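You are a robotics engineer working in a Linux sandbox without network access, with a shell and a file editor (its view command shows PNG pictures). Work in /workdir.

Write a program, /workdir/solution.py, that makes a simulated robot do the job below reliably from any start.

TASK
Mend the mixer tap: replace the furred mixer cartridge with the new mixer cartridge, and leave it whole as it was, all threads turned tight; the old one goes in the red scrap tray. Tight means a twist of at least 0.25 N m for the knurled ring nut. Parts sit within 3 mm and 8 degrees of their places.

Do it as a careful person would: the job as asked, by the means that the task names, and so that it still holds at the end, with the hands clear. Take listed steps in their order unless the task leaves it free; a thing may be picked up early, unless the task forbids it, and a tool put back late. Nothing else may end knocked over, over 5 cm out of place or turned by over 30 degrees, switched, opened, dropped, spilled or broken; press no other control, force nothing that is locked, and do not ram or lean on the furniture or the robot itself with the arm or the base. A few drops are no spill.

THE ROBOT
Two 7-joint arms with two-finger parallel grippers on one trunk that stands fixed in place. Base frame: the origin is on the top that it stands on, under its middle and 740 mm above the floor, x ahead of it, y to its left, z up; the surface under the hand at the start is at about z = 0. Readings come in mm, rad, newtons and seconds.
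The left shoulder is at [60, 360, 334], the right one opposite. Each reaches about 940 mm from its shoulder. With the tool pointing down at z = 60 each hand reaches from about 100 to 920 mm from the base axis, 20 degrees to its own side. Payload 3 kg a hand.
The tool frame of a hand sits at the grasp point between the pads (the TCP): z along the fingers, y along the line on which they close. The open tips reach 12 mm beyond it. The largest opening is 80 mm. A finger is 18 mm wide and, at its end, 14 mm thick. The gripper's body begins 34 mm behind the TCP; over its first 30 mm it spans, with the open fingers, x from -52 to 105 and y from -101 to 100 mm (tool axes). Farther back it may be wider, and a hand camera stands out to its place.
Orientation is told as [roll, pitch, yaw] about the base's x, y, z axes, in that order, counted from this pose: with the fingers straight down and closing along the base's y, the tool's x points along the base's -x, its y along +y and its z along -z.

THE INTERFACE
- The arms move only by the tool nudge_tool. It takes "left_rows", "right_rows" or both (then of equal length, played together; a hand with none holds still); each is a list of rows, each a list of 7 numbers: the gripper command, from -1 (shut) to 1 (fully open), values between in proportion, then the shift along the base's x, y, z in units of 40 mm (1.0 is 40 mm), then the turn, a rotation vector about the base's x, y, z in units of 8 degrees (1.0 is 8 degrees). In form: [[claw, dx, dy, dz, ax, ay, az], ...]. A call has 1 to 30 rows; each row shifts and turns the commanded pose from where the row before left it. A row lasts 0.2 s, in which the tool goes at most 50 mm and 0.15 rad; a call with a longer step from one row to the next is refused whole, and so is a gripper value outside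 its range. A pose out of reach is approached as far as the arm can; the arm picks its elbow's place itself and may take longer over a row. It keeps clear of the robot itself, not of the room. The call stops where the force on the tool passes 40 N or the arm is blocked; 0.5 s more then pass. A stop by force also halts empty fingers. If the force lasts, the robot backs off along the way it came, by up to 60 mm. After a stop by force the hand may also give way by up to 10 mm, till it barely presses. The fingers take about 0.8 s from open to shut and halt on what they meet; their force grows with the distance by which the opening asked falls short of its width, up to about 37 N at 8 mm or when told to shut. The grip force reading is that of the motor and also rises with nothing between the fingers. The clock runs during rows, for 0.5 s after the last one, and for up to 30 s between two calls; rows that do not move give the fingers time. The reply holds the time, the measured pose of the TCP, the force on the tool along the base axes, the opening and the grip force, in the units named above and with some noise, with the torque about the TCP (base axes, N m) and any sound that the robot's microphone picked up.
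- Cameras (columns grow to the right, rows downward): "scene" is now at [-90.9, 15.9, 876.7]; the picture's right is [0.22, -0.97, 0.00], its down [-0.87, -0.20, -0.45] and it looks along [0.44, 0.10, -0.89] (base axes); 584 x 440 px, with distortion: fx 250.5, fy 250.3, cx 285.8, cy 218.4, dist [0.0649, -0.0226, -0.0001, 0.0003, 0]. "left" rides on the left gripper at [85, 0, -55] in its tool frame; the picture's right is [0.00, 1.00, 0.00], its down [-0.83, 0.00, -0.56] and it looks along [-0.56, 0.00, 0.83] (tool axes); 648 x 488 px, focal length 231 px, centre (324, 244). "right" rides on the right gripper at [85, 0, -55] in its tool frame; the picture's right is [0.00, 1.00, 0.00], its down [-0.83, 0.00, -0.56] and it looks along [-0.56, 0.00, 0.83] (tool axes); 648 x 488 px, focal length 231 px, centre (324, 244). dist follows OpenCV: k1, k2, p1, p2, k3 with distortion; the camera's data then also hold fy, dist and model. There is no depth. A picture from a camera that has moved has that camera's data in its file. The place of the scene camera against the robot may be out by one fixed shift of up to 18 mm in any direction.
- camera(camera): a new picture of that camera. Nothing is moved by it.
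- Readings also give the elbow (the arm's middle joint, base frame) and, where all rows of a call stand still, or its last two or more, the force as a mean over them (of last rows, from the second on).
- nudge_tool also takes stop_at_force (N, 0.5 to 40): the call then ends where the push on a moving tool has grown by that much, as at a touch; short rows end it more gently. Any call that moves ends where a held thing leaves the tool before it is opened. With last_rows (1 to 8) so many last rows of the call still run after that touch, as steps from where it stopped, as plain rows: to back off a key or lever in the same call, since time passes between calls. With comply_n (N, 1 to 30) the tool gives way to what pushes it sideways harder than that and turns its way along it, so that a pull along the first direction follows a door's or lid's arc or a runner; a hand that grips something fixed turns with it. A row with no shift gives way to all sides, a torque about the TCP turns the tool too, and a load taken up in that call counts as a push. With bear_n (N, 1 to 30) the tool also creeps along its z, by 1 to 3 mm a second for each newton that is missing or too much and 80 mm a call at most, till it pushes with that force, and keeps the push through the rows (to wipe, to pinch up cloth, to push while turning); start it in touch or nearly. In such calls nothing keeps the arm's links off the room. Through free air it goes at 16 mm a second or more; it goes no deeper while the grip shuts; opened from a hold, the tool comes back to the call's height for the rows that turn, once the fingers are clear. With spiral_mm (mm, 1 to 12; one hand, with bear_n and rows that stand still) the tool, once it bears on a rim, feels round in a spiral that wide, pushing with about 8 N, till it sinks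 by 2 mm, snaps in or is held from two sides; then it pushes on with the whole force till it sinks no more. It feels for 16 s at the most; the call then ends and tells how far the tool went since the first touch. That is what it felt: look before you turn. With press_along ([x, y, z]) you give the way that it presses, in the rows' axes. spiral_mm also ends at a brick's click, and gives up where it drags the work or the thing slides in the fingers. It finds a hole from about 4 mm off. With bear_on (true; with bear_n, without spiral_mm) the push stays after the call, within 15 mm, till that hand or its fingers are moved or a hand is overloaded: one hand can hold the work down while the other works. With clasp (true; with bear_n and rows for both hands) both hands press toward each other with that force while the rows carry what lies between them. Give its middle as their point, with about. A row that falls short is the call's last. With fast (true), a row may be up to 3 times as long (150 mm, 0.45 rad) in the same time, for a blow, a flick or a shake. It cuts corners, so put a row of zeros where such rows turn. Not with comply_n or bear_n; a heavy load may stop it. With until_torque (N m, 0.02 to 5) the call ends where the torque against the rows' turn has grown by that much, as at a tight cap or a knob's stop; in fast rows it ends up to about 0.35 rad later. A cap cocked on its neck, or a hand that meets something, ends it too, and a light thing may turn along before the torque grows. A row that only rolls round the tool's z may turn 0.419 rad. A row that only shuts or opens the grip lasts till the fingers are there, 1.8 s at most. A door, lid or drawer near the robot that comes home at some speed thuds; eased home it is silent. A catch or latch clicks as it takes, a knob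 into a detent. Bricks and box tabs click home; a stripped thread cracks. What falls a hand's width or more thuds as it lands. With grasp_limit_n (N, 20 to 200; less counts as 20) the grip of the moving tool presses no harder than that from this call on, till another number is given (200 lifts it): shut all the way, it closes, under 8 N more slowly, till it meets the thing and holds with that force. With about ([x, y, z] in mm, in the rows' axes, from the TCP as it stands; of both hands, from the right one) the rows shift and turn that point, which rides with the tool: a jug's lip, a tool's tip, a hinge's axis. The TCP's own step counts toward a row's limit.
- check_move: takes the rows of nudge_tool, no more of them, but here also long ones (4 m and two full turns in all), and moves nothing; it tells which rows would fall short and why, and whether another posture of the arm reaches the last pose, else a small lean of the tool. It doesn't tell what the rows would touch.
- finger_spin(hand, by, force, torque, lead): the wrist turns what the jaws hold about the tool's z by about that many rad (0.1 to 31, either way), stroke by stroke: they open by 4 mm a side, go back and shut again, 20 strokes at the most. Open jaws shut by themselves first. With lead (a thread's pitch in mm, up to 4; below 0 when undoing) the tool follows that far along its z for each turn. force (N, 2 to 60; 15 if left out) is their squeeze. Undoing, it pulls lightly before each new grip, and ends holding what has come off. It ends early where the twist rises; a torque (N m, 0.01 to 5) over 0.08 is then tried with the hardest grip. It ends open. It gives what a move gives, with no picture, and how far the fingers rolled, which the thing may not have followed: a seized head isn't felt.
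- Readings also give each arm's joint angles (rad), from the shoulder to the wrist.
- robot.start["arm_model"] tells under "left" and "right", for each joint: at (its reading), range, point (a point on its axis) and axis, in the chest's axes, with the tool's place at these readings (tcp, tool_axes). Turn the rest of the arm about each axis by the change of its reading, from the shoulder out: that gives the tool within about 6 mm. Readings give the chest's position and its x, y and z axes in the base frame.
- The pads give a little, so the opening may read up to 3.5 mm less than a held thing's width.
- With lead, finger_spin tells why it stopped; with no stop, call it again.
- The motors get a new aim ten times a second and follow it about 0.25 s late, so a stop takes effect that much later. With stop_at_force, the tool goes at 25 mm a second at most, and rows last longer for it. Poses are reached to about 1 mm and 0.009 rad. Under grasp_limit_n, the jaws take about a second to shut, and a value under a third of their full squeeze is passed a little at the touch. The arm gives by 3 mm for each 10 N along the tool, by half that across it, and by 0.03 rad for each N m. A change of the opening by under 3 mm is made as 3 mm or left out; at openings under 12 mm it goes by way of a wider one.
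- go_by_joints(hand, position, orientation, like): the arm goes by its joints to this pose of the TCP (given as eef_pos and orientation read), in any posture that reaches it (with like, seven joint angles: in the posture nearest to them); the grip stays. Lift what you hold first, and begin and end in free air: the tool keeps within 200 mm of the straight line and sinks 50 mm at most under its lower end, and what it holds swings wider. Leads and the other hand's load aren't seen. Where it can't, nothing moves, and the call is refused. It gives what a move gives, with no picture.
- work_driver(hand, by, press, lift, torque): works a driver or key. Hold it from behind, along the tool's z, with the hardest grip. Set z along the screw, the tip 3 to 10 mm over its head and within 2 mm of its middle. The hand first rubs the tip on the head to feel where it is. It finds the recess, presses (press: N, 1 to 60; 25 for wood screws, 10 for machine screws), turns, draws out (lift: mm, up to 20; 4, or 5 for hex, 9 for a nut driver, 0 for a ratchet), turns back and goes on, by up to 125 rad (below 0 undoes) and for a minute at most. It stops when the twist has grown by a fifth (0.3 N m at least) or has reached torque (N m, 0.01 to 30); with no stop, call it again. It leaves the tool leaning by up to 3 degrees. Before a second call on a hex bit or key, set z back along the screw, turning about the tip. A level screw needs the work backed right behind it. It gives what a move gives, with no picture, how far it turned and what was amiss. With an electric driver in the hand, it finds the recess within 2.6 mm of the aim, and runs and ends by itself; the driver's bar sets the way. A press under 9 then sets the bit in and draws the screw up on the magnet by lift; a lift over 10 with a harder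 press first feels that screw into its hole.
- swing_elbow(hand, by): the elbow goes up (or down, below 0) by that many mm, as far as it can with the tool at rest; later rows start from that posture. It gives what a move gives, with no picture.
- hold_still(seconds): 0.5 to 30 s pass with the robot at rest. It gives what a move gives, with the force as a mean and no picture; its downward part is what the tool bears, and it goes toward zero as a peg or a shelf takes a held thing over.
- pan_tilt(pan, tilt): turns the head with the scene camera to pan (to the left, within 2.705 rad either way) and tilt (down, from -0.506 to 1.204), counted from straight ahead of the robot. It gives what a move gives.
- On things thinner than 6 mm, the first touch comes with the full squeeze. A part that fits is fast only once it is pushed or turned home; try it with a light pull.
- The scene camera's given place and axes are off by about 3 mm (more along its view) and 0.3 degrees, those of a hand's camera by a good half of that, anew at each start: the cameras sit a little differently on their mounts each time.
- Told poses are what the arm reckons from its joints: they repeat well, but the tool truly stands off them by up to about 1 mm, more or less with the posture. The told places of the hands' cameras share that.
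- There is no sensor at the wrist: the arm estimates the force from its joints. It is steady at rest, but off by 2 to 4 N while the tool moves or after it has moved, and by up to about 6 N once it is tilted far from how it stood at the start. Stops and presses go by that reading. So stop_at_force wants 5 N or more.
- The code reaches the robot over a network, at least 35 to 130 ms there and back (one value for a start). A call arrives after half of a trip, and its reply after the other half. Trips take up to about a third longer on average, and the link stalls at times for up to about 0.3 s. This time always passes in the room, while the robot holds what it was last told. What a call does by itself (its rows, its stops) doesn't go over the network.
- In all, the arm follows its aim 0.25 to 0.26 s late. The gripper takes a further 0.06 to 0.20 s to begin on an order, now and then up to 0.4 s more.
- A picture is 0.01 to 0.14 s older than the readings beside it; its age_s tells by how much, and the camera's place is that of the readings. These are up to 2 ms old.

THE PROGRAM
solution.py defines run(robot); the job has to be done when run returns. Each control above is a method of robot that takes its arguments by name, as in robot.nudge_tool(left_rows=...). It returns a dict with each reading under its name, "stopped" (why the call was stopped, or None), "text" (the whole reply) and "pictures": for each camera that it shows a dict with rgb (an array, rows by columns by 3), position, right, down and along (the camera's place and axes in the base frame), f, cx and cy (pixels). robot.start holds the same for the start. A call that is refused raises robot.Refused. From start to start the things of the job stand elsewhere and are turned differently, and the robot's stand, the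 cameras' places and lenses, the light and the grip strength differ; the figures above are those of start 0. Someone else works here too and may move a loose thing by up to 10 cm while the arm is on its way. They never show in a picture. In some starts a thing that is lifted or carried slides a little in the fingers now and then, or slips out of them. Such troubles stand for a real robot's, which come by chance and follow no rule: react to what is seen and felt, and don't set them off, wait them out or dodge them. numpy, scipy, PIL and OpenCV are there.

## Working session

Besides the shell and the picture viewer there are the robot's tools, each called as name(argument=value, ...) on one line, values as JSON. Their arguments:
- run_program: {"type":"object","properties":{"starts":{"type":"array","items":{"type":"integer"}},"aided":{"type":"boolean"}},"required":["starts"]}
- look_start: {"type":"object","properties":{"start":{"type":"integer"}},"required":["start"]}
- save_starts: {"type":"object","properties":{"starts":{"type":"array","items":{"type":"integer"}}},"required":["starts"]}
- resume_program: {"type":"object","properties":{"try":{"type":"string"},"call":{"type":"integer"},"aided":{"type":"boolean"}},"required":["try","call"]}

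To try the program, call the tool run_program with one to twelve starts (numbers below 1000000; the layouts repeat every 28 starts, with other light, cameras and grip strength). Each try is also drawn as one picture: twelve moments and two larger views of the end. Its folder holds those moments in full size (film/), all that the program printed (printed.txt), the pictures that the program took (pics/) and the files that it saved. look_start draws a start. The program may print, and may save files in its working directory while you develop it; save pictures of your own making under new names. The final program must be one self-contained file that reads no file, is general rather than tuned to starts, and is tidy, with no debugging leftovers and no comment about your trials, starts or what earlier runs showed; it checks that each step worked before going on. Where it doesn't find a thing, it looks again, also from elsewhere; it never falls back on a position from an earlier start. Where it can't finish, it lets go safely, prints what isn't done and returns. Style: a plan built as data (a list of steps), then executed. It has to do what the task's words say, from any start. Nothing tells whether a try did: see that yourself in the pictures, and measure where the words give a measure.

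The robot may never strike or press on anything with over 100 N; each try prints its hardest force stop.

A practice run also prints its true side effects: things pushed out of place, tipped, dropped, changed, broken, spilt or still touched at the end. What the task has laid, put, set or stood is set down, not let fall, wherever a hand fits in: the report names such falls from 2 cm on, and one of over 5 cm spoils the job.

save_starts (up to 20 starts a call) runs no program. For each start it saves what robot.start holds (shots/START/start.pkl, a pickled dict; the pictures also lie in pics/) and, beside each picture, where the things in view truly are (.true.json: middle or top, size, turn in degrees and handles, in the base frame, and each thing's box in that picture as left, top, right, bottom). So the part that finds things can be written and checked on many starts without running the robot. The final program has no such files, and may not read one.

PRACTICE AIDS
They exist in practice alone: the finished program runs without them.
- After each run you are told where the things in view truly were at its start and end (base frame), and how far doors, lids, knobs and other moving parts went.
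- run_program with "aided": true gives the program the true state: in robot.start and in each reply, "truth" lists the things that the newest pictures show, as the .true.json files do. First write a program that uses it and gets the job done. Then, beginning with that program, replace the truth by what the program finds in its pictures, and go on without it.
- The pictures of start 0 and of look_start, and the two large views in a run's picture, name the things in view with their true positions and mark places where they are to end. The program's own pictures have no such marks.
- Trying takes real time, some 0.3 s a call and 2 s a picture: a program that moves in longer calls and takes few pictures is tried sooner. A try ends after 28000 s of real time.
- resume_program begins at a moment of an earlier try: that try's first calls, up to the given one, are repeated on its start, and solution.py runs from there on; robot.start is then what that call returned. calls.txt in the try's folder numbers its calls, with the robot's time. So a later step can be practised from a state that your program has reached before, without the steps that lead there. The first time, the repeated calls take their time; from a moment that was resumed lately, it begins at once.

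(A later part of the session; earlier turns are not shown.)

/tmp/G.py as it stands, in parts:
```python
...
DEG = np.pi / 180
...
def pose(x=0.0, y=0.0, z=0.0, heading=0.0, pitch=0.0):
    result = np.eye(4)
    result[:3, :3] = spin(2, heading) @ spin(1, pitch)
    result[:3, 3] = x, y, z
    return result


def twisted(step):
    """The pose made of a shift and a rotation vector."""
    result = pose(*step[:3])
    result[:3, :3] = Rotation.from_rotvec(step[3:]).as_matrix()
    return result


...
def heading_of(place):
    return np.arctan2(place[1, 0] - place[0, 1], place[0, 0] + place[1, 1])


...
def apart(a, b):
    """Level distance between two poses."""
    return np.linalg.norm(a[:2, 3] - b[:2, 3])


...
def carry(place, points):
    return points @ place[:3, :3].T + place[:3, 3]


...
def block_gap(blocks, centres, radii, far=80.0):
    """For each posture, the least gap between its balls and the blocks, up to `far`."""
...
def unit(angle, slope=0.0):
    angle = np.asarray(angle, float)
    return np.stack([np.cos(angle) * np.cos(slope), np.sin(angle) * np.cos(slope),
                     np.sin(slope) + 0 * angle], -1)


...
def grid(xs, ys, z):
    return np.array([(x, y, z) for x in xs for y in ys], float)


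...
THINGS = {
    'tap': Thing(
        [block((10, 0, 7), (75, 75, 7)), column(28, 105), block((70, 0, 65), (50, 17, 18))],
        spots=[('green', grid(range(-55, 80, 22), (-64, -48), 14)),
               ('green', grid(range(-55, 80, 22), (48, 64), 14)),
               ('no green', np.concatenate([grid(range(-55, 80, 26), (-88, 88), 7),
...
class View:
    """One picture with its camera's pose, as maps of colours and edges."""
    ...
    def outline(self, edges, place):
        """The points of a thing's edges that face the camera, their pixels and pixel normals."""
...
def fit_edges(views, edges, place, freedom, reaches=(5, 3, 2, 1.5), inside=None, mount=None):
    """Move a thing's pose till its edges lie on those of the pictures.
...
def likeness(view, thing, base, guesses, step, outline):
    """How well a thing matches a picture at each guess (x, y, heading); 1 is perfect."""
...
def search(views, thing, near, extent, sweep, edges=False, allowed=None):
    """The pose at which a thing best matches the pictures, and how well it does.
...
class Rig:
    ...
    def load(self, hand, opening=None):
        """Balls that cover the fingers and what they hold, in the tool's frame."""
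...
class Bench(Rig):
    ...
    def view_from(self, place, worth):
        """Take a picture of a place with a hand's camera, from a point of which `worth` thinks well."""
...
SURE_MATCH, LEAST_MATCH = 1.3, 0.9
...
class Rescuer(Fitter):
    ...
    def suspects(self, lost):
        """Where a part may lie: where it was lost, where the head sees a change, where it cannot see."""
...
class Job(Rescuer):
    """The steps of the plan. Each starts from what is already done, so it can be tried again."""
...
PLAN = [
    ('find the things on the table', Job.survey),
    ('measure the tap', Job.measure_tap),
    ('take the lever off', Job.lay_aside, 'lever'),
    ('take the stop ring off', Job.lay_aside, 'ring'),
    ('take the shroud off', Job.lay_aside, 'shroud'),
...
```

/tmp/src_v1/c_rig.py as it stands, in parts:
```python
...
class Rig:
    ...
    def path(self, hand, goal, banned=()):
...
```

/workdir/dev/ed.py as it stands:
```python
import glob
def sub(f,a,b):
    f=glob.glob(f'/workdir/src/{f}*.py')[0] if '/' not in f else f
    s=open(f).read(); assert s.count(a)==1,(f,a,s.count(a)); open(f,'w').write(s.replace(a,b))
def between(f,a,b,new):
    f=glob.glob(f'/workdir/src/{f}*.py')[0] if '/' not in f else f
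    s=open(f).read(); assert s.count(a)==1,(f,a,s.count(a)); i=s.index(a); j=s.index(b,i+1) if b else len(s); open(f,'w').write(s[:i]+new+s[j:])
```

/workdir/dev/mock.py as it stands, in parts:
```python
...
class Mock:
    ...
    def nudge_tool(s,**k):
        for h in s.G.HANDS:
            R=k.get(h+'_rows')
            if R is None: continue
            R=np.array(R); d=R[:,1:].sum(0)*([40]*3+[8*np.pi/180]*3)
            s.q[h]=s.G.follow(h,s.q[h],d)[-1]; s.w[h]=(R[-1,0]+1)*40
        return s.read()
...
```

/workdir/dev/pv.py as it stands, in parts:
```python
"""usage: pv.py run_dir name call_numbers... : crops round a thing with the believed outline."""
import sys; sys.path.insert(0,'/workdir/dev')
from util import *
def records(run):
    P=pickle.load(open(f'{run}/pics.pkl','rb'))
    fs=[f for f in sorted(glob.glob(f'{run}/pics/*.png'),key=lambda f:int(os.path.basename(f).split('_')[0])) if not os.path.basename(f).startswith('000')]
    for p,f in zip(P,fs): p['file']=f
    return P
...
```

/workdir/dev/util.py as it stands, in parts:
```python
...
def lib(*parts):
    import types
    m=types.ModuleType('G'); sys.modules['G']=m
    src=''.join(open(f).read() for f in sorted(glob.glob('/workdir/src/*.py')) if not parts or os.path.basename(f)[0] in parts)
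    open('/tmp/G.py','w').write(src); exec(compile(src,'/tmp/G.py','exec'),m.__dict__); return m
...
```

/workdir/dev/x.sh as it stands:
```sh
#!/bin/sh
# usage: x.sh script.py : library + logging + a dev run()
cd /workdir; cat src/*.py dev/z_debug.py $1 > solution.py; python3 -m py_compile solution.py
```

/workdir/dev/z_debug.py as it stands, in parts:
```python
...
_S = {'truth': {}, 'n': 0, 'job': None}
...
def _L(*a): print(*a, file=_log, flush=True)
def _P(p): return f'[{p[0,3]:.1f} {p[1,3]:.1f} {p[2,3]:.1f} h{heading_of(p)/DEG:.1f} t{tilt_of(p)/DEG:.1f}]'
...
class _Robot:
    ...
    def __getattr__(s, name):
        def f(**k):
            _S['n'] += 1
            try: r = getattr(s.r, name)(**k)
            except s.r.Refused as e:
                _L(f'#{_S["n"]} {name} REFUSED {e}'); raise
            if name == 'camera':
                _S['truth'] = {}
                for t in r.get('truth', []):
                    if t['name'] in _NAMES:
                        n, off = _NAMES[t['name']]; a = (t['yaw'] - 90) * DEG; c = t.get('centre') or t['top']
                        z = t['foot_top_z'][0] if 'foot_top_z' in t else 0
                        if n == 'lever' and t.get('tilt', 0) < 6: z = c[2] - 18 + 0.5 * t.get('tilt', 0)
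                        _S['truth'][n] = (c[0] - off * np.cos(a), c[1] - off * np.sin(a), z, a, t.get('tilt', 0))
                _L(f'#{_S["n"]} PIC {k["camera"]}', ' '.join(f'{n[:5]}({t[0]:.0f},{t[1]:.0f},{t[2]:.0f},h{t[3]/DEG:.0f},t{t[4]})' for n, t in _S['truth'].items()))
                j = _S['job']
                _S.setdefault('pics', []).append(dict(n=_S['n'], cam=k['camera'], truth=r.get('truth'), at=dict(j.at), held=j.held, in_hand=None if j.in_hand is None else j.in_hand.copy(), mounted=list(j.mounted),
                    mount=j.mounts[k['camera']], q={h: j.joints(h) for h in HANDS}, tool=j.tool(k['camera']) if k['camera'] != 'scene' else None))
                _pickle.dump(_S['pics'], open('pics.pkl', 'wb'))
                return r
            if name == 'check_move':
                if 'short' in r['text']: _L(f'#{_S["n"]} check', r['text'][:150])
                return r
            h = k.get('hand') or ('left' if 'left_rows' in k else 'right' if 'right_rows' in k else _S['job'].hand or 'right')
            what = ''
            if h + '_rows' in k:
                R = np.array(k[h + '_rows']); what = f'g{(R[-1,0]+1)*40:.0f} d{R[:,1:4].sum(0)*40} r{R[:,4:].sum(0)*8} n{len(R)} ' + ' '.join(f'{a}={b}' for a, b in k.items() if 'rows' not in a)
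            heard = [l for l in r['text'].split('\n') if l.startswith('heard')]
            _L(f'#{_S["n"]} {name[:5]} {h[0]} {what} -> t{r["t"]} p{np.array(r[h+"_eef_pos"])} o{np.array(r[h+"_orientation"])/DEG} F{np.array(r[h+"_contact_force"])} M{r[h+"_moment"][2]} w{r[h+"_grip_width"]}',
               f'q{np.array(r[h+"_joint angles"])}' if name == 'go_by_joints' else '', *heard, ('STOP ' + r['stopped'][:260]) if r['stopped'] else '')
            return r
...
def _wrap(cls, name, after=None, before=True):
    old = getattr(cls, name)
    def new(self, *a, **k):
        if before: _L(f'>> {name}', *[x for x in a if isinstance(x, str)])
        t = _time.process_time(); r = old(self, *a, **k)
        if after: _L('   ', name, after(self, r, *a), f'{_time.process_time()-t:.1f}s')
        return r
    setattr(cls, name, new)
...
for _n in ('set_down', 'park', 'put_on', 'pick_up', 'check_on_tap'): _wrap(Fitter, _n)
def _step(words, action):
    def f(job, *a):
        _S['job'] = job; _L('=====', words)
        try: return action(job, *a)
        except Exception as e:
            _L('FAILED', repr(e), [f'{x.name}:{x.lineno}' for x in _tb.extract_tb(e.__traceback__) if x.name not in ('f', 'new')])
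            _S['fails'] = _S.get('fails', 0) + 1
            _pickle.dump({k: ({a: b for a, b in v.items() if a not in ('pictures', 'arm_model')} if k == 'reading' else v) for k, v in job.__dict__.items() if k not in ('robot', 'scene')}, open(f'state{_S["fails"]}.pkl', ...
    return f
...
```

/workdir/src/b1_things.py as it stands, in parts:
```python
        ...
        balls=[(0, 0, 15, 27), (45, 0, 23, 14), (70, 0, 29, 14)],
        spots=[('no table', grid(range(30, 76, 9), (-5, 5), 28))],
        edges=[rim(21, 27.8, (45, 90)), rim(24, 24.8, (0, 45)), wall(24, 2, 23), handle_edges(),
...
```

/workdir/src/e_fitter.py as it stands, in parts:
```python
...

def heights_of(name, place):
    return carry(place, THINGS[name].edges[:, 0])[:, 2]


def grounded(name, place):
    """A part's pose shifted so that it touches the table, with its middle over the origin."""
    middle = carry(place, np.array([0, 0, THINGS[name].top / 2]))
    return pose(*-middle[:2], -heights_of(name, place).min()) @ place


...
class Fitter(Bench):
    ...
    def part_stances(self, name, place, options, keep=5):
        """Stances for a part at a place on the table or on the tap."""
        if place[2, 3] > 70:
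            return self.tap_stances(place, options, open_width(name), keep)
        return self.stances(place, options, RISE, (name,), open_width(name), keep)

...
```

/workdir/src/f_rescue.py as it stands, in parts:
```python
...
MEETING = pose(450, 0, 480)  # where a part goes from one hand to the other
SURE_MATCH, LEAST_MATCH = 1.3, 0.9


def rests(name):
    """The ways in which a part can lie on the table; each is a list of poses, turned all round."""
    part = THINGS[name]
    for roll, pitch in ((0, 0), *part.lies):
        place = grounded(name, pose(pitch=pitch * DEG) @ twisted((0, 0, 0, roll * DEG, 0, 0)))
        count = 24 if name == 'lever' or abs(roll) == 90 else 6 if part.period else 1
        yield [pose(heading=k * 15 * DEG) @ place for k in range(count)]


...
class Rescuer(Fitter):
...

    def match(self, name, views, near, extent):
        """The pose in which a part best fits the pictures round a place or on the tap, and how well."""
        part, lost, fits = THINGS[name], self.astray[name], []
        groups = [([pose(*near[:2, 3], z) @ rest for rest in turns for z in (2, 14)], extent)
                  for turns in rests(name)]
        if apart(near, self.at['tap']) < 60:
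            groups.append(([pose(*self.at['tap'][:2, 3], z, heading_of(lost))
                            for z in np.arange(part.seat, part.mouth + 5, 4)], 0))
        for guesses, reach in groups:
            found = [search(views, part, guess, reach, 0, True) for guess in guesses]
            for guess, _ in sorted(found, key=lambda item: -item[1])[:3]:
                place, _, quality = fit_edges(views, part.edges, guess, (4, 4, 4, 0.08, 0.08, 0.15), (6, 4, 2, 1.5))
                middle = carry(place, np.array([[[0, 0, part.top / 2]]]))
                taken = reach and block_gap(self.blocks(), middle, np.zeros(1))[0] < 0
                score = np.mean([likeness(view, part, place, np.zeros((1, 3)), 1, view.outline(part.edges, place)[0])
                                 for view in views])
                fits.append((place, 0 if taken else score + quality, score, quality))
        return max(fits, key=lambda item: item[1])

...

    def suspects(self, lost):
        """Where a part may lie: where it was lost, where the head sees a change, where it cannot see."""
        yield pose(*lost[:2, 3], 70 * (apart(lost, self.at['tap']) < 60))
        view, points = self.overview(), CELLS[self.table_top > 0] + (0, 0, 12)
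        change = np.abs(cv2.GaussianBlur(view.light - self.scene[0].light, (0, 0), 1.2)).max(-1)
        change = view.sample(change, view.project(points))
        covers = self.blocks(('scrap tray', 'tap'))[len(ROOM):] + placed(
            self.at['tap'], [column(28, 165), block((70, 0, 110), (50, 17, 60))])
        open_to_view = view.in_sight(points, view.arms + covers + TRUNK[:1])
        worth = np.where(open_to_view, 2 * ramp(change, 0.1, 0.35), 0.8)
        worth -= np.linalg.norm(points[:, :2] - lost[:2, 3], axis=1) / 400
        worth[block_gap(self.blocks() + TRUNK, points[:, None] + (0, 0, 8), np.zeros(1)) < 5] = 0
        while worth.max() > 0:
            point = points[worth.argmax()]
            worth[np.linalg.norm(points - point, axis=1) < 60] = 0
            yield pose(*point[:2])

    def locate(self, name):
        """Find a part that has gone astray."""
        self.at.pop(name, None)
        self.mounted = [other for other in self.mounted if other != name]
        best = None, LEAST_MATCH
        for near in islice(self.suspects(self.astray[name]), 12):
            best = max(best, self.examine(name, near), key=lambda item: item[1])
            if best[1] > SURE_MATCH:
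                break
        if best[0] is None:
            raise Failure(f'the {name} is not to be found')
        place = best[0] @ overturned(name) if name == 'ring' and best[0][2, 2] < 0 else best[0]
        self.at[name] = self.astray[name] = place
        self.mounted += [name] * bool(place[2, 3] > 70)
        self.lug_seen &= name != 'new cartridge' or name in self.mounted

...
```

View /workdir/m0.png

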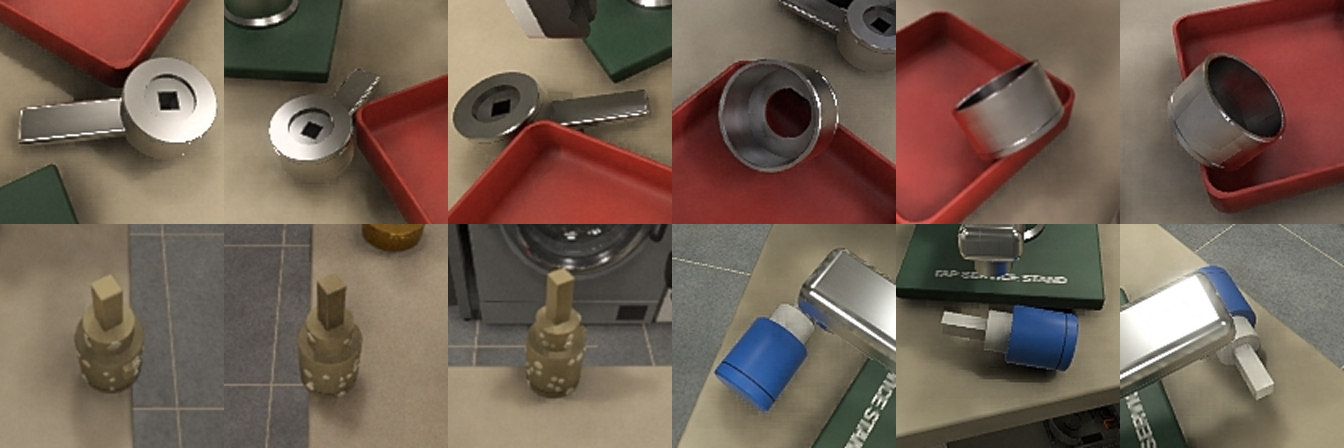

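```bash
cd /workdir; cat > /tmp/e1.py <<'EOF'
import sys; sys.path.insert(0,'/workdir/dev')
from ed import *
sub('e_','''def grounded(name, place):
    """A part's pose shifted so that it touches the table, with its middle over the origin."""
    middle = carry(place, np.array([0, 0, THINGS[name].top / 2]))
    return pose(*-middle[:2], -heights_of(name, place).min()) @ place
''','''def middle_of(name, place):
    return carry(place, np.array([0, 0, THINGS[name].top / 2]))


def grounded(name, place):
    """A part's pose shifted so that it touches the table, with its middle over the origin."""
    return pose(*-middle_of(name, place)[:2], -heights_of(name, place).min()) @ place
''')
sub('f_','SURE_MATCH, LEAST_MATCH = 1.3, 0.9','SURE_MATCH, LEAST_MATCH = 1.35, 1.0')
between('f_','''    def match(self, name, views, near, extent):''','''    def suspects(''','''    def best_match(self, name, views, guesses, extent):
        """The pose near one of the guesses that fits the pictures best, and how well it does."""
        part, fits = THINGS[name], [(guesses[0], 0.0)]
        blocks, centres = self.blocks() if extent else [], np.array(part.balls)[None, :, :3]
        found = sorted((search(views, part, guess, extent, 0, True) for guess in guesses), key=lambda item: -item[1])
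        for guess in islice((guess for guess, _ in found
                             if block_gap(blocks, carry(guess, centres), np.full(len(part.balls), 2)) > 0), 3):
            place, _, quality = fit_edges(views, part.edges, guess, (4, 4, 4, 0.08, 0.08, 0.15), (6, 4, 2, 1.5))
            if quality:
                fits.append((place, quality + np.mean([
                    likeness(view, part, place, np.zeros((1, 3)), 1, view.outline(part.edges, place)[0])
                    for view in views])))
        return best_of(fits)

    def match(self, name, views, near, extent):
        """Try every way in which a part may lie round a place: flat, leaning on a rim, or on the tap."""
        part, tap = THINGS[name], self.at['tap']
        fits = [self.best_match(name, views, [pose(*near[:2, 3], z) @ rest for rest in turns for z in (2, 14)], extent)
                for turns in rests(name)]
        if best_of(fits)[1] < SURE_MATCH and len(views) > 2:
            tilts = [twisted((0, 0, 0, *angle * unit(k * 30 * DEG))) for angle in (0.3, 0.6, 0.85) for k in range(12)]
            fits += [self.best_match(name, views, [pose(*near[:2, 3], 4) @ grounded(name, tilt @ place)
                                                   for tilt in tilts], extent) for place, _ in fits[:4]]
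        if apart(near, tap) < 60:
            fits.append(self.best_match(name, views, [pose(*tap[:2, 3], z, heading_of(self.astray[name]))
                                                      for z in np.arange(part.seat, part.mouth + 5, 4)], 0))
        return best_of(fits)

    def examine(self, name, near):
        """Look for a part round a place from three sides; return its pose and how well it fits."""
        views, fit = [], (near, 0.0)
        for extent in (0, 50, 35):
            eyes = [view.frame[:3, 3] - near[:3, 3] for view in views]
            try:
                views.append(self.view_from(near, lambda eye: 1 + min(
                    [np.linalg.norm(eye - other) for other in eyes] + [200]) / 3))
            except Failure:
                break
            if extent:
                fit = self.match(name, views, near, extent)
                if fit[1] < 0.9 * LEAST_MATCH:
                    break
                near = pose(*middle_of(name, fit[0])[:2], 70 * on_tap(fit[0]))
        return fit

''')
sub('f_','''def rests(name):''','''def best_of(fits):
    return max(fits, key=lambda fit: fit[1])


def rests(name):''')
sub('f_','''max(best, self.examine(name, near), key=lambda item: item[1])''','''best_of([best, self.examine(name, near)])''')
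sub('f_','''bool(place[2, 3] > 70)''','''on_tap(place)''')
sub('e_','''        if place[2, 3] > 70:
            return self.tap_st''','''        if on_tap(place):
            return self.tap_st''')
sub('e_','''        if place[2, 3] > 70:
            self.mounted''','''        if on_tap(place):
            self.mounted''')
sub('e_','''def heights_of(''','''def on_tap(place):
    return bool(place[2, 3] > 70)


def heights_of(''')
EOF
python3 /tmp/e1.py; cat > dev/t49.py <<'EOF'
import sys,time,warnings; sys.path.insert(0,'dev'); warnings.simplefilter('ignore')
from pv import *
from mock import Mock
from multiprocessing import Pool
G=lib(); DEG=G.DEG
def one(a):
    k,name=a.split(':'); run=f'runs/033_start{k}'; P={p['n']:p for p in records(run)}; d=[d for d in pickle.load(open(run+'/drops.pkl','rb')) if d['name'].startswith(name)][0]
    views=[G.View(load(P[n]['file']),P[n]['mount']) for n in d['close']]; t=time.time(); name=d['name']; c=np.array(d['truth']['centre'])
    job=G.Job(Mock(G,0)); job.at={n:p for n,p in P[d['close'][0]]['at'].items() if n!=name}
    job.astray={n:d['lost'] for n in G.THINGS}
    mid=np.array([28.,0,18]) if name=='lever' else np.array([0,0,G.THINGS[name].top/2])
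    near=G.pose(*(c[:2]+(8,-9)))
    p1,s1,*_=job.match(name,views[:2],near,50); t1=time.time()-t
    near=G.pose(*G.middle_of(name,p1)[:2])
    p,s=job.match(name,views,near,35)
    return f'{k} {name[:6]:6} t{d["truth"]["tilt"]:<4} {time.time()-t:.0f}s two {s1:.2f} {np.linalg.norm(G.carry(p1,mid)-c):.0f} three {s:.2f} err {(G.carry(p,mid)-c).round()} tilt {np.degrees(np.arccos(p[2,2])):.0f}'
if __name__=='__main__':
    for l in Pool(2).imap(one,sys.argv[1:]): print(l,flush=True)
EOF
export OMP_NUM_THREADS=1 OPENBLAS_NUM_THREADS=1; time timeout 570 python3 dev/t49.py 11:lever 25:shr 14:new 22:old 10:old 10:lever 22:new 8:old
```

```text
11 lever  t176  31s two 1.30 41 three 1.31 err [29. 30. -4.] tilt 176
25 shroud t136  12s two 1.08 20 three 1.34 err [-0. -1. -2.] tilt 135
14 new ca t64   37s two 1.08 5 three 1.35 err [-1. -1.  0.] tilt 66
22 old ca t0    31s two 1.06 1 three 1.24 err [-1.  1.  0.] tilt 1
10 old ca t90   31s two 1.26 5 three 1.11 err [-2.  3.  1.] tilt 91
10 lever  t90   32s two 1.21 1 three 1.18 err [ 1.  1. -0.] tilt 91
22 new ca t0    33s two 1.25 3 three 1.21 err [-0.  3. -1.] tilt 1
8 old ca t91   28s two 1.37 1 three 1.34 err [-0.  0.  1.] tilt 92
real	2m3.398s
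user	3m50.639s
sys	0m0.671s
```

```bash
cd /workdir; cat > /tmp/t.py <<'EOF'
import sys; sys.path.insert(0,'dev')
from t49 import *
run='runs/033_start11'; P={p['n']:p for p in records(run)}; d=pickle.load(open(run+'/drops.pkl','rb'))[0]; print(d['truth'])
views=[G.View(load(P[n]['file']),P[n]['mount']) for n in d['close']]; c=np.array(d['truth']['centre']); name='lever'; T=G.THINGS[name]
job=G.Job(Mock(G,0)); job.at={n:p for n,p in P[d['close'][0]]['at'].items() if n!=name}; job.astray={name:d['lost']}
print({n:p[:3,3].round() for n,p in job.at.items()})
turns=list(G.rests(name))[1]
for r in turns:
    out=[]
    for z in (2,14):
        pl,s=G.search(views,T,G.pose(*c[:2],z)@r,50,0,True); p,_,q=G.fit_edges(views,T.edges,pl,(4,4,4,.08,.08,.15),(6,4,2,1.5))
        out.append(f'{pl[:3,3].round()} s{s:.2f} q{q:.2f} gap {G.block_gap(job.blocks(),G.carry(pl,np.array(T.balls)[None,:,:3]),np.full(3,2))[0]:.0f} err {(G.carry(p,np.array([28.,0,18]))-c).round()}')
    print(*out)
EOF
OMP_NUM_THREADS=1 python3 /tmp/t.py
```

```text
{'name': 'tap lever', 'centre': [245.0, 24.0, 14.0], 'size': [48.0, 104.0, 36.0], 'yaw': 95.0, 'tilt': 176, 'foot_top_z': [-8.0, 36.0]}
{'tap': array([176., -92.,   0.]), 'scrap tray': array([240., 112.,   0.]), 'new cartridge': array([-106., -176.,    4.]), 'leaflet': array([-180.,   80.,    0.]), 'old cartridge': array([176., -92.,  75.]), 'nut': array([176., -92.,  99.]), 'shroud': array([176., -92.,  93.]), 'ring': array([176., -92., 127.])}
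[198.  53.  31.] s0.33 q0.22 gap -2 err [-16.  27.   1.] [200.  24.  43.] s0.33 q0.21 gap 2 err [-16.  -0.  11.]
[208.  45.  31.] s0.36 q0.24 gap -2 err [-6. 27.  0.] [195.  73.  43.] s0.35 q0.16 gap 0 err [-22.  55.  14.]
[215.  42.  31.] s0.38 q0.25 gap 4 err [-3. 34.  2.] [245.  74.  43.] s0.38 q0.18 gap 0 err [24. 64. 13.]
[243.  73.  31.] s0.42 q0.20 gap 17 err [19. 68. -0.] [252.  76.  43.] s0.43 q0.16 gap 9 err [28. 71. 14.]
[253.  71.  31.] s0.46 q0.19 gap 11 err [21. 69.  3.] [262.  61.  43.] s0.48 q0.25 gap 10 err [32. 63. 15.]
[271.  29.  31.] s0.63 q0.47 gap -0 err [34. 29. -4.] [269.  35.  43.] s0.42 q0.25 gap 0 err [33. 39. 11.]
[272.  27.  31.] s0.65 q0.48 gap 7 err [29. 30. -4.] [282.  35.  43.] s0.45 q0.25 gap 4 err [38. 40. 14.]
[275.  26.  31.] s0.53 q0.47 gap 9 err [23. 29. -4.] [280.  14.  43.] s0.36 q0.19 gap 4 err [27. 19. 15.]
[273.  27.  31.] s0.60 q0.47 gap 7 err [12. 25. -3.] [271.  18.  43.] s0.40 q0.24 gap 11 err [11. 21. 15.]
[276.  26.  31.] s0.58 q0.49 gap 10 err [ 8. 21. -3.] [273.  17.  43.] s0.45 q0.24 gap 6 err [ 6. 14. 15.]
[273.  26.  31.] s0.67 q0.52 gap -1 err [ 2. 14. -1.] [253.  73.  43.] s0.47 q0.18 gap 18 err [-18.  60.  12.]
[275.  26.  31.] s0.59 q0.50 gap -0 err [ 1.  9. -2.] [254.  73.  43.] s0.46 q0.21 gap 9 err [-21.  55.  14.]
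[275.  26.  31.] s0.60 q0.56 gap 9 err [-0. -1. -2.] [255.  75.  43.] s0.41 q0.18 gap -5 err [-21.  50.  13.]
[274.  28.  31.] s0.61 q0.57 gap 8 err [-0. -1. -2.] [215. -24.  43.] s0.40 q0.15 gap 4 err [-59. -56.   9.]
[275.  28.  31.] s0.51 q0.47 gap -7 err [  5. -14.  -3.] [215. -24.  43.] s0.39 q0.17 gap 4 err [-56. -63.  12.]
[274.  28.  31.] s0.42 q0.48 gap -5 err [  8. -18.  -2.] [243.  14.  43.] s0.35 q0.20 gap 4 err [-26. -29.  10.]
[272.  27.  31.] s0.39 q0.47 gap 2 err [ 13. -22.  -3.] [254. -27.  43.] s0.33 q0.16 gap 4 err [ -4. -76.  14.]
[275.  28.  31.] s0.40 q0.46 gap 9 err [ 20. -26.  -3.] [220. -19.  43.] s0.35 q0.17 gap -6 err [-35. -69.  14.]
[274.  28.  31.] s0.39 q0.46 gap 9 err [ 31. -26.  -3.] [214. -21.  43.] s0.40 q0.17 gap 4 err [-31. -77.   9.]
[207. -29.  31.] s0.42 q0.18 gap -8 err [-33. -82.   5.] [218. -18.  43.] s0.41 q0.18 gap 4 err [-19. -70.  16.]
[211. -24.  31.] s0.44 q0.16 gap -8 err [-20. -71.   3.] [216. -27.  43.] s0.36 q0.22 gap 4 err [-18. -74.   8.]
[206. -30.  31.] s0.42 q0.16 gap -4 err [-18. -72.   3.] [213. -21.  43.] s0.35 q0.16 gap 9 err [-11. -67.  11.]
[205. -29.  31.] s0.34 q0.16 gap 0 err [-17. -69.   0.] [192.  79.  43.] s0.38 q0.19 gap 3 err [-27.  40.  14.]
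[195.  31.  31.] s0.38 q0.20 gap 10 err [-21.   1.   3.] [192.  77.  43.] s0.42 q0.18 gap 2 err [-26.  45.  14.]
```

```bash
cd /workdir; cat > /tmp/e1.py <<'EOF'
import sys; sys.path.insert(0,'/workdir/dev')
from ed import *
sub('b1','''spots=[('no table', grid(range(30, 76, 9), (-5, 5), 28))],''','''spots=[(colour, grid(range(30, 76, 9), (-5, 5), 28)) for colour in ('no table', 'no red')],''')
sub('f_','''np.full(len(part.balls), 2)) > 0), 3):''','''np.full(len(part.balls), 2)) > 0), 5):''')
sub('/workdir/dev/z_debug.py','''            _S['n'] += 1
            try:''','''            _S['n'] += 1
            if name in ('nudge_tool', 'go_by_joints') and _S.get('drop'):
                r = _S['drop'](s, name, k)
                if r: return r
            try:''')
sub('/workdir/dev/z_debug.py','''def _step(words, action):''','''_wrap(Rescuer, 'match', lambda s, r, n, *a: f'{_P(r[0])} up{r[0][2,2]:.2f} score {r[1]:.2f}', False)
_wrap(Rescuer, 'examine', lambda s, r, n, near: f'near {_P(near)} -> {_P(r[0])} up{r[0][2,2]:.2f} score {r[1]:.2f}', False)
for _n in ('recover', 'hand_over'): _wrap(Rescuer, _n)
def _guard(cls, name):
    old = getattr(cls, name)
    def new(self, *a, **k):
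        try: return old(self, *a, **k)
        except Exception as e:
            _dump(self, e); raise
    setattr(cls, name, new)
def _dump(job, e):
    _L('FAILED', repr(e), [f'{x.name}:{x.lineno}' for x in _tb.extract_tb(e.__traceback__) if x.name not in ('f', 'new')])
    _S['fails'] = _S.get('fails', 0) + 1
    _pickle.dump({k: ({a: b for a, b in v.items() if a not in ('pictures', 'arm_model')} if k == 'reading' else v) for k, v in job.__dict__.items() if k not in ('robot', 'scene')}, open(f'state{_S["fails"]}.pkl', 'wb'))
_guard(Rescuer, 'recover')
def _step(words, action):''')
between('/workdir/dev/z_debug.py','''            _L('FAILED', repr(e), [f'{x.name}:{x.lineno}' for x in _tb.extract_tb(e.__traceback__) if x.name not in ('f', 'new')])
            _S['fails']''','''    return f
PLAN''','''            _dump(job, e); raise
''')
EOF
python3 /tmp/e1.py; cat > dev/x_slip.py <<'EOF'
# practice only: open the fingers once per part, part of the way through a carrying move
_rng = None
_done = set()
def _drop(R, name, k):
    global _rng
    j = _S['job']
    if _rng is None: _rng = np.random.default_rng(int(abs(R.start['left_eef_pos'][0] * 10)) + _SEED)
    h = j.holder
    if not j.held or j.held in _done or j.astray or name != 'nudge_tool' or h + '_rows' not in k or len(k) > 1: return None
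    rows = k[h + '_rows']
    if len(rows) < 3 or _rng.random() > _CHANCE: return None
    _done.add(j.held); cut = _rng.integers(1, len(rows))
    R.r.nudge_tool(**{h + '_rows': rows[:cut]})
    R.r.nudge_tool(**{h + '_rows': [[min(1, (j.held_width + 14) / 40 - 1), 0, 0, 0, 0, 0, 0]] * 2})
    R.r.hold_still(seconds=1.0)
    r = R.r.nudge_tool(**{h + '_rows': [[-1, 0, 0, 0, 0, 0, 0]]})
    _L(f'#{_S["n"]} INDUCED DROP {j.held} at', r[h + '_eef_pos']); print('induced drop', j.held, r[h + '_eef_pos']); _S['n'] += 3
    return r
_S['drop'] = _drop
_SEED, _CHANCE = 0, 0.2
EOF
dev/x.sh dev/x_slip.py; OMP_NUM_THREADS=1 python3 dev/t49.py 11:lever 10:lever
```

```text
11 lever  t176  23s two 1.43 2 three 1.45 err [-0. -1. -2.] tilt 176
10 lever  t90   35s two 1.29 1 three 1.26 err [ 1.  1. -0.] tilt 91
```

run_program(starts=[7,1,15,23,9,13], aided=true)

```text
start 7: the program ran to its end; ended at 812 s after 525 calls; force stops 0; side effects: none; picture: runs/034_start7/film.png
truly, at the start (base frame, mm): mixer tap middle [120.0, 180.0, 53.0], turned -88.0 degrees; new mixer cartridge middle [256.0, 405.0, 44.0], turned -79.0 degrees; tap lever middle [119.0, 180.0, 150.0], turned -88.0 degrees; chrome shroud middle [147.0, 181.0, 109.0], turned -88.0 degrees; red scrap tray top [202.0, -49.0, 4.0], turned -61.0 degrees; leaflet middle [477.0, 200.0, 133.0], turned -96.0 degrees; grey spares tray middle [258.0, 405.0, 6.0], turned -79.0 degrees
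truly, at the end (base frame, mm): mixer tap middle [120.0, 180.0, 53.0], turned -88.0 degrees; new mixer cartridge middle [145.0, 181.0, 114.0], turned -88.0 degrees; tap lever middle [119.0, 180.0, 150.0], turned -88.0 degrees; chrome shroud middle [147.0, 181.0, 109.0], turned -88.0 degrees; furred mixer cartridge middle [198.0, -50.0, 44.0], turned -151.0 degrees; red scrap tray top [202.0, -49.0, 4.0], turned -61.0 degrees
induced drop ring [147.3, 181.2, 143.6]
induced drop shroud [147.2, 181.9, 132.7]
The tap is mended.

start 1: the program ran to its end; ended at 400 s after 145 calls; force stops 0; side effects: none; picture: runs/034_start1/film.png
truly, at the start (base frame, mm): mixer tap middle [94.0, 178.0, 53.0], turned -118.0 degrees; new mixer cartridge middle [219.0, 407.0, 44.0], turned -80.0 degrees; tap lever middle [94.0, 179.0, 150.0], turned -118.0 degrees; chrome shroud middle [119.0, 166.0, 109.0], turned -118.0 degrees; red scrap tray top [226.0, -54.0, 4.0], turned -87.0 degrees; leaflet middle [458.0, 183.0, 133.0], turned -80.0 degrees
truly, at the end (base frame, mm): mixer tap middle [94.0, 178.0, 53.0], turned -118.0 degrees; new mixer cartridge middle [219.0, 407.0, 44.0], turned -80.0 degrees; stop ring middle [157.0, 124.0, 19.0], turned -135.0 degrees; tap lever middle [257.0, 161.0, 18.0], turned 162.0 degrees; chrome shroud middle [119.0, 166.0, 109.0], turned -118.0 degrees; furred mixer cartridge middle [117.0, 166.0, 115.0], turned -118.0 degrees; red scrap tray top [226.0, -54.0, 4.0], turned -87.0 degrees
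induced drop lever [260.8, 130.3, 73.5]
Trying to take the lever off: the lever has left the fingers.
induced drop ring [156.5, 123.6, 195.9]
Trying to take the stop ring off: the ring has left the fingers.
Trying to take the stop ring off: no arm can get there.
Trying to take the stop ring off: no arm can get there.
Trying to take the stop ring off: no arm can get there.
Trying to take the stop ring off: no arm can get there.
Trying to take the stop ring off: no arm can get there.
Trying to take the stop ring off: no arm can get there.
solution.py:742: RuntimeWarning: Mean of empty slice.
  scores += [np.maximum((match * view.shows(pixels)).mean(1) * 1.5, 0)] * 2
  ret = um.true_divide(
Trying to take the stop ring off: no arm can get there.
Not done: take the stop ring off; take the shroud off; unscrew the ring nut; put the furred cartridge in the scrap tray; find the lug of the new cartridge; put the new cartridge in; put the ring nut on; tighten the ring nut; put the shroud on; put the stop ring on; put the lever on; take the hands away

start 15: the program ran to its end; ended at 932 s after 417 calls; force stops 0; side effects: none; picture: runs/034_start15/film.png
truly, at the start (base frame, mm): mixer tap middle [149.0, 193.0, 53.0], turned -80.0 degrees; new mixer cartridge middle [245.0, 413.0, 44.0], turned -89.0 degrees; tap lever middle [148.0, 193.0, 150.0], turned -80.0 degrees; chrome shroud middle [176.0, 198.0, 109.0], turned -80.0 degrees; red scrap tray top [219.0, 10.0, 4.0], turned -98.0 degrees; grey spares tray middle [246.0, 413.0, 6.0], turned -89.0 degrees; leaflet middle [451.0, 206.0, 133.0], turned -83.0 degrees
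truly, at the end (base frame, mm): mixer tap middle [149.0, 193.0, 53.0], turned -80.0 degrees; new mixer cartridge middle [189.0, 244.0, 54.0], turned -83.0 degrees; stop ring middle [480.0, -189.0, 5.0], turned -61.0 degrees; tap lever middle [366.0, -125.0, 18.0], turned -150.0 degrees; knurled ring nut middle [561.0, -250.0, 9.0], turned 19.0 degrees; chrome shroud middle [561.0, -130.0, 16.0], turned -153.0 degrees; furred mixer cartridge middle [217.0, 8.0, 44.0], turned -53.0 degrees; red scrap tray top [219.0, 10.0, 4.0], turned -98.0 degrees
induced drop ring [176.0, 198.2, 157.7]
Trying to take the stop ring off: the ring has left the fingers.
induced drop shroud [176.1, 198.3, 179.6]
Trying to take the shroud off: the shroud has left the fingers.
induced drop nut [175.5, 197.8, 182.6]
Trying to unscrew the ring nut: the nut has left the fingers.
induced drop new cartridge [193.2, 247.4, 195.0]
Trying to put the new cartridge in: the new cartridge has left the fingers.
Trying to put the new cartridge in: no arm can get there.
Trying to put the new cartridge in: no arm can get there.
Trying to put the new cartridge in: no arm can get there.
Trying to put the new cartridge in: no arm can get there.
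Trying to put the new cartridge in: no arm can get there.
Trying to put the new cartridge in: no arm can get there.
Trying to put the new cartridge in: no arm can get there.
Not done: put the new cartridge in; put the ring nut on; tighten the ring nut; put the shroud on; put the stop ring on; put the lever on; take the hands away

start 23: the program ran to its end; ended at 1014 s after 612 calls; force stops 0; side effects: none; picture: runs/034_start23/film.png
truly, at the start (base frame, mm): mixer tap middle [186.0, 149.0, 53.0], turned -99.0 degrees; new mixer cartridge middle [264.0, 410.0, 44.0], turned -105.0 degrees; tap lever middle [186.0, 149.0, 150.0], turned -99.0 degrees; chrome shroud middle [213.0, 145.0, 109.0], turned -99.0 degrees; red scrap tray top [279.0, -65.0, 4.0], turned -76.0 degrees; grey spares tray middle [266.0, 409.0, 6.0], turned -105.0 degrees; leaflet middle [477.0, 254.0, 133.0], turned -84.0 degrees
truly, at the end (base frame, mm): mixer tap middle [187.0, 148.0, 53.0], turned -99.0 degrees; new mixer cartridge middle [213.0, 144.0, 114.0], turned -99.0 degrees; stop ring middle [215.0, 143.0, 132.0], turned 172.0 degrees; tap lever middle [187.0, 149.0, 150.0], turned -101.0 degrees; chrome shroud middle [214.0, 144.0, 109.0], turned -98.0 degrees; furred mixer cartridge middle [278.0, -65.0, 44.0], turned -121.0 degrees; red scrap tray top [279.0, -65.0, 4.0], turned -76.0 degrees
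induced drop lever [461.5, -108.9, 59.1]
Trying to take the lever off: the lever has left the fingers.
induced drop ring [279.6, 290.4, 56.1]
Trying to take the stop ring off: the ring has left the fingers.
induced drop shroud [213.7, 145.0, 138.5]
Trying to take the shroud off: the shroud has left the fingers.
The tap is mended.

start 9: the program ran to its end; ended at 903 s after 556 calls; force stops 0; side effects: none; picture: runs/034_start9/film.png
truly, at the start (base frame, mm): mixer tap middle [202.0, 72.0, 53.0], turned -109.0 degrees; new mixer cartridge middle [259.0, 291.0, 44.0], turned -79.0 degrees; tap lever middle [201.0, 73.0, 150.0], turned -109.0 degrees; chrome shroud middle [228.0, 64.0, 109.0], turned -109.0 degrees; red scrap tray top [268.0, -136.0, 4.0], turned -94.0 degrees; leaflet middle [467.0, 129.0, 133.0], turned -93.0 degrees; grey spares tray middle [261.0, 291.0, 6.0], turned -79.0 degrees
truly, at the end (base frame, mm): mixer tap middle [202.0, 72.0, 53.0], turned -109.0 degrees; tap lever middle [201.0, 73.0, 150.0], turned -109.0 degrees; chrome shroud middle [228.0, 63.0, 109.0], turned -108.0 degrees; furred mixer cartridge middle [268.0, -134.0, 44.0], turned -139.0 degrees; red scrap tray top [268.0, -136.0, 4.0], turned -94.0 degrees
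induced drop shroud [227.3, 63.8, 158.1]
Trying to take the shroud off: the shroud has left the fingers.
induced drop nut [528.5, -339.9, 125.5]
Trying to put the ring nut on: the nut has left the fingers.
The tap is mended.

start 13: the program ran to its end; ended at 1007 s after 623 calls; force stops 0; side effects: none; picture: runs/034_start13/film.png
truly, at the start (base frame, mm): mixer tap middle [204.0, 89.0, 53.0], turned -80.0 degrees; new mixer cartridge middle [234.0, 318.0, 44.0], turned -110.0 degrees; tap lever middle [203.0, 89.0, 150.0], turned -80.0 degrees; chrome shroud middle [231.0, 94.0, 109.0], turned -80.0 degrees; red scrap tray top [248.0, -119.0, 4.0], turned -100.0 degrees; leaflet middle [470.0, 184.0, 133.0], turned -92.0 degrees; grey spares tray middle [236.0, 318.0, 6.0], turned -110.0 degrees
truly, at the end (base frame, mm): mixer tap middle [204.0, 88.0, 53.0], turned -77.0 degrees; tap lever middle [203.0, 88.0, 150.0], turned -78.0 degrees; chrome shroud middle [231.0, 94.0, 109.0], turned -78.0 degrees; furred mixer cartridge middle [246.0, -119.0, 44.0], turned -55.0 degrees; red scrap tray top [248.0, -119.0, 4.0], turned -100.0 degrees
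induced drop lever [409.2, -153.9, 214.7]
Trying to take the lever off: the lever has left the fingers.
induced drop nut [230.5, 93.5, 159.0]
Trying to unscrew the ring nut: the nut has left the fingers.
induced drop ring [461.0, -249.9, 16.8]
The tap is mended.
```

```bash
cd /workdir; for r in 024_start2 024_start3 025_start8 025_start10 032_start20 030_start0 030_start4; do echo "== $r"; grep -n "left the fingers\|FAILED" runs/$r/log.txt | head -2 | cut -c1-120;  n=$(grep -n "FAILED" runs/$r/log.txt | head -1 | cut -d: -f1); sed -n "$((n-6)),$((n))p" runs/$r/log.txt | grep "^#" | cut -c1-330; done; ls runs/024_start2
```

```text
== 024_start2
413:FAILED Slipped('the nut has left the fingers') ['install:1466', 'put_on:1375', 'hover:1214', 'approach:967', 'travel
#260 nudge r g72 d[  0.    0.  -18.3] r[0. 0. 0.] n5 stop_at_force=9 -> t481.8 p[559.2 -50.3  18.6] o[  0.11  -0.11 150.  ] F[-0.1  0.2  1.4] M-0.05 w72.8  
#261 nudge r g0 d[0. 0. 0.] r[0. 0. 0.] n1  -> t483.5 p[559.2 -50.1  18.9] o[ -0.23   0.4  150.  ] F[0.4 0.3 0.6] M-0.06 w48.4  
#262 nudge r g0 d[ 0.  0. 15.] r[0. 0. 0.] n4  -> t484.8 p[558.7 -50.   34.2] o[ -0.17   0.29 150.  ] F[ 0.5  1.2 -0.4] M-0.12 w48.4  
#263 nudge r g0 d[ 0.   0.  94.7] r[0. 0. 0.] n5  -> t486.4 p[558.9 -50.  128.5] o[ -0.11   0.   150.  ] F[-0.3 -0.3 -1.4] M-0.17 w48.4  
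#264 go_by r  -> t489.0 p[588.5 -39.  242.1] o[ -0.97   0.17 129.2 ] F[0.  0.4 4.4] M-0.07 w0.0 q[ 0.56  0.29 -0.01  1.92  0.    0.91 -1.71] heard: thud STOP stopped (right hand): the held thing left the tool; the commanded pose is now the measured one
== 024_start3
65:FAILED Slipped('the lever has left the fingers') ['lay_aside:1454', 'park:1314', 'approach:967', 'travel:946', 'glide
#34 nudge r g72 d[  0.    0.  -28.7] r[0. 0. 0.] n8 stop_at_force=9 -> t59.0 p[111.  192.2 151.4] o[ -0.17   0.   143.7 ] F[-0.8  0.3  0.9] M0.07 w71.9  
#35 nudge r g0 d[0. 0. 0.] r[0. 0. 0.] n1  -> t60.7 p[111.  192.2 151.4] o[ -0.17   0.   143.7 ] F[-1.1  0.4  1.3] M0.06 w48.0  
#36 nudge r g0 d[ 0.  0. 40.] r[0. 0. 0.] n11  -> t63.4 p[110.3 192.1 190.6] o[ -0.17   0.   143.7 ] F[-1.6  0.3 -1.6] M-0.23 w48.0  
#37 nudge r g0 d[ 0.   0.  24.8] r[0. 0. 0.] n2  -> t64.4 p[110.3 191.8 215.9] o[ -0.17   0.   143.7 ] F[-1.2  0.8 -1.8] M-0.29 w48.0  
#38 go_by r  -> t70.8 p[211.8 257.4 208.2] o[ -9.    -8.48 119.23] F[-1.8  0.7  0.9] M-0.1 w0.0 q[ 0.95  0.35  0.39  2.04 -0.26  0.58 -0.56] heard: thud STOP stopped (right hand): the held thing left the tool; the commanded pose is now the measured one
== 025_start8
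251:FAILED Slipped('the nut has left the fingers') ['lay_aside:1454', 'park:1314', 'approach:967', 'travel:946', 'glide:
#163 nudge r g0 d[0.   0.   0.53] r[  0.   0. 128.] n16  -> t327.5 p[191.  146.8 122.8] o[  -0.17   -0.17 -117.23] F[-2.9 -1.3  0.8] M0.09 w48.3  
#164 nudge r g0 d[ 0.  0. 10.] r[0. 0. 0.] n3 stop_at_force=8 -> t328.7 p[191.4 147.5 131.7] o[  -0.23   -0.11 -117.4 ] F[ 1.6  3.4 -1.1] M0.19 w48.3  
#165 nudge r g0 d[ 0.  0. 35.] r[0. 0. 0.] n9  -> t331.1 p[191.7 147.9 167. ] o[  -0.23   -0.11 -117.4 ] F[ 1.9 -0.3 -1. ] M0.1 w48.3  
#166 nudge r g0 d[ 0.  0. 48.] r[0. 0. 0.] n3  -> t332.3 p[191.2 147.3 215. ] o[  -0.23   -0.11 -117.4 ] F[ 1.4  1.7 -2.8] M0.21 w48.3  
#167 go_by r  -> t349.1 p[415.9  55.  327. ] o[   0.57    2.29 -152.29] F[10.2 -6.8  4.8] M0.03 w10.0 q[ 0.68 -0.01  0.19  2.11 -0.03  1.02 -2.74] heard: thud STOP stopped (right hand): the held thing left the tool; the commanded pose is now the measured one
== 025_start10
75:FAILED Slipped('the lever has left the fingers') ['lay_aside:1454', 'park:1322', 'set_down:1282', 'move:808', 'step:7
#42 nudge r g0 d[  0.28   0.5  -66.03] r[0.05 0.1  2.37] n4  -> t74.5 p[ 401.  -109.1   72.7] o[ 0.11  0.57 47.1 ] F[ 3.1 -1.3  3.3] M0.08 w24.0  heard: thud STOP stopped in row 4 (right hand): the held thing left the tool; the commanded pose is now the measured one
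== 032_start20
== 030_start0
415:FAILED Failure('no arm can get there') ['install:1572', 'fetch:1406', 'park:1375', 'approach:1018']
456:FAILED Failure('no arm can get there') ['install:1572', 'fetch:1406', 'park:1375', 'approach:1018']
#235 go_by r  -> t430.1 p[ 469.9 -563.3  734. ] o[ 0.23 -0.17 19.88] F[ 2.1  0.4 -1.6] M-0.01 w47.6 q[-0.41  0.12 -0.07  0.78  0.02  2.24 -0.81] 
#236 go_by r  -> t432.6 p[  91.3 -723.   769.8] o[  0.17  -0.11 -38.96] F[ 1.5  1.7 -1.3] M-0.08 w47.6 q[-1.41 -0.1  -0.07  0.94 -0.    2.31 -0.8 ] 
#237 go_by r  -> t434.0 p[ -50.6 -664.2  780. ] o[  0.11  -0.11 -64.  ] F[ 1.2  1.2 -1.5] M-0.1 w47.6 q[-1.84 -0.2  -0.06  1.   -0.01  2.34 -0.79] 
== 030_start4
395:FAILED Failure('no arm can get there') ['install:1573', 'put_on:1436', 'hover:1270', 'approach:1018']
399:FAILED Failure('no arm can get there') ['install:1573', 'put_on:1436', 'hover:1270', 'approach:1018']
#229 nudge l g48 d[  0.    0.  -31.6] r[0. 0. 0.] n8 stop_at_force=9 -> t460.5 p[-120.1 -171.6   71.1] o[  0.    -0.06 -41.88] F[1.7 2.2 0.2] M0.03 w47.6  
#230 nudge l g0 d[0. 0. 0.] r[0. 0. 0.] n1  -> t461.7 p[-120.2 -171.6   71.1] o[  0.    -0.06 -41.88] F[1.4 2.2 0.3] M0.06 w9.9  
#231 nudge l g0 d[ 0.  0. 15.] r[0. 0. 0.] n4  -> t463.1 p[-119.8 -171.5   87.1] o[ -0.11  -0.06 -41.88] F[ 0.2  0.9 -1.1] M-0.12 w9.9  
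#232 nudge l g0 d[ 0.   0.  53.9] r[0. 0. 0.] n3  -> t464.2 p[-121.  -171.1  141. ] o[ -0.11  -0.06 -41.88] F[1.6 1.5 0.4] M-0.23 w9.9  
calls.txt
film
film.png
log.txt
pics
pics.pkl
printed.txt
solution.py
state1.pklsed: invalid option -- '6'
Usage: sed [OPTION]... {script-only-if-no-other-script} [input-file]...

  -n, --quiet, --silent
                 suppress automatic printing of pattern space
      --debug
                 annotate program execution
  -e script, --expression=script
                 add the script to the commands to be executed
  -f script-file, --file=script-file
                 add the contents of script-file to the commands to be executed
  --follow-symlinks
                 follow symlinks when processing in place
  -i[SUFFIX], --in-place[=SUFFIX]
                 edit files in place (makes backup if SUFFIX supplied)
  -l N, --line-length=N
                 specify the desired line-wrap length for the 'l' command
  --posix
                 disable all GNU extensions.
  -E, -r, --regexp-extended
                 use extended regular expressions in the script
                 (for portability use POSIX -E).
  -s, --separate
                 consider files as separate rather than as a single,
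                 continuous long stream.
      --sandbox
                 operate in sandbox mode (disable e/r/w commands).
  -u, --unbuffered
                 load minimal amounts of data from the input files and flush
                 the output buffers more often
  -z, --null-data
                 separate lines by NUL characters
      --help     display this help and exit
      --version  output version information and exit

If no -e, --expression, -f, or --file option is given, then the first
non-option argument is taken as the sed script to interpret.  All
remaining arguments are names of input files; if no input files are
specified, then the standard input is read.

GNU sed home page: <https://www.gnu.org/software/sed/>.
General help using GNU software: <https://www.gnu.org/gethelp/>.
```

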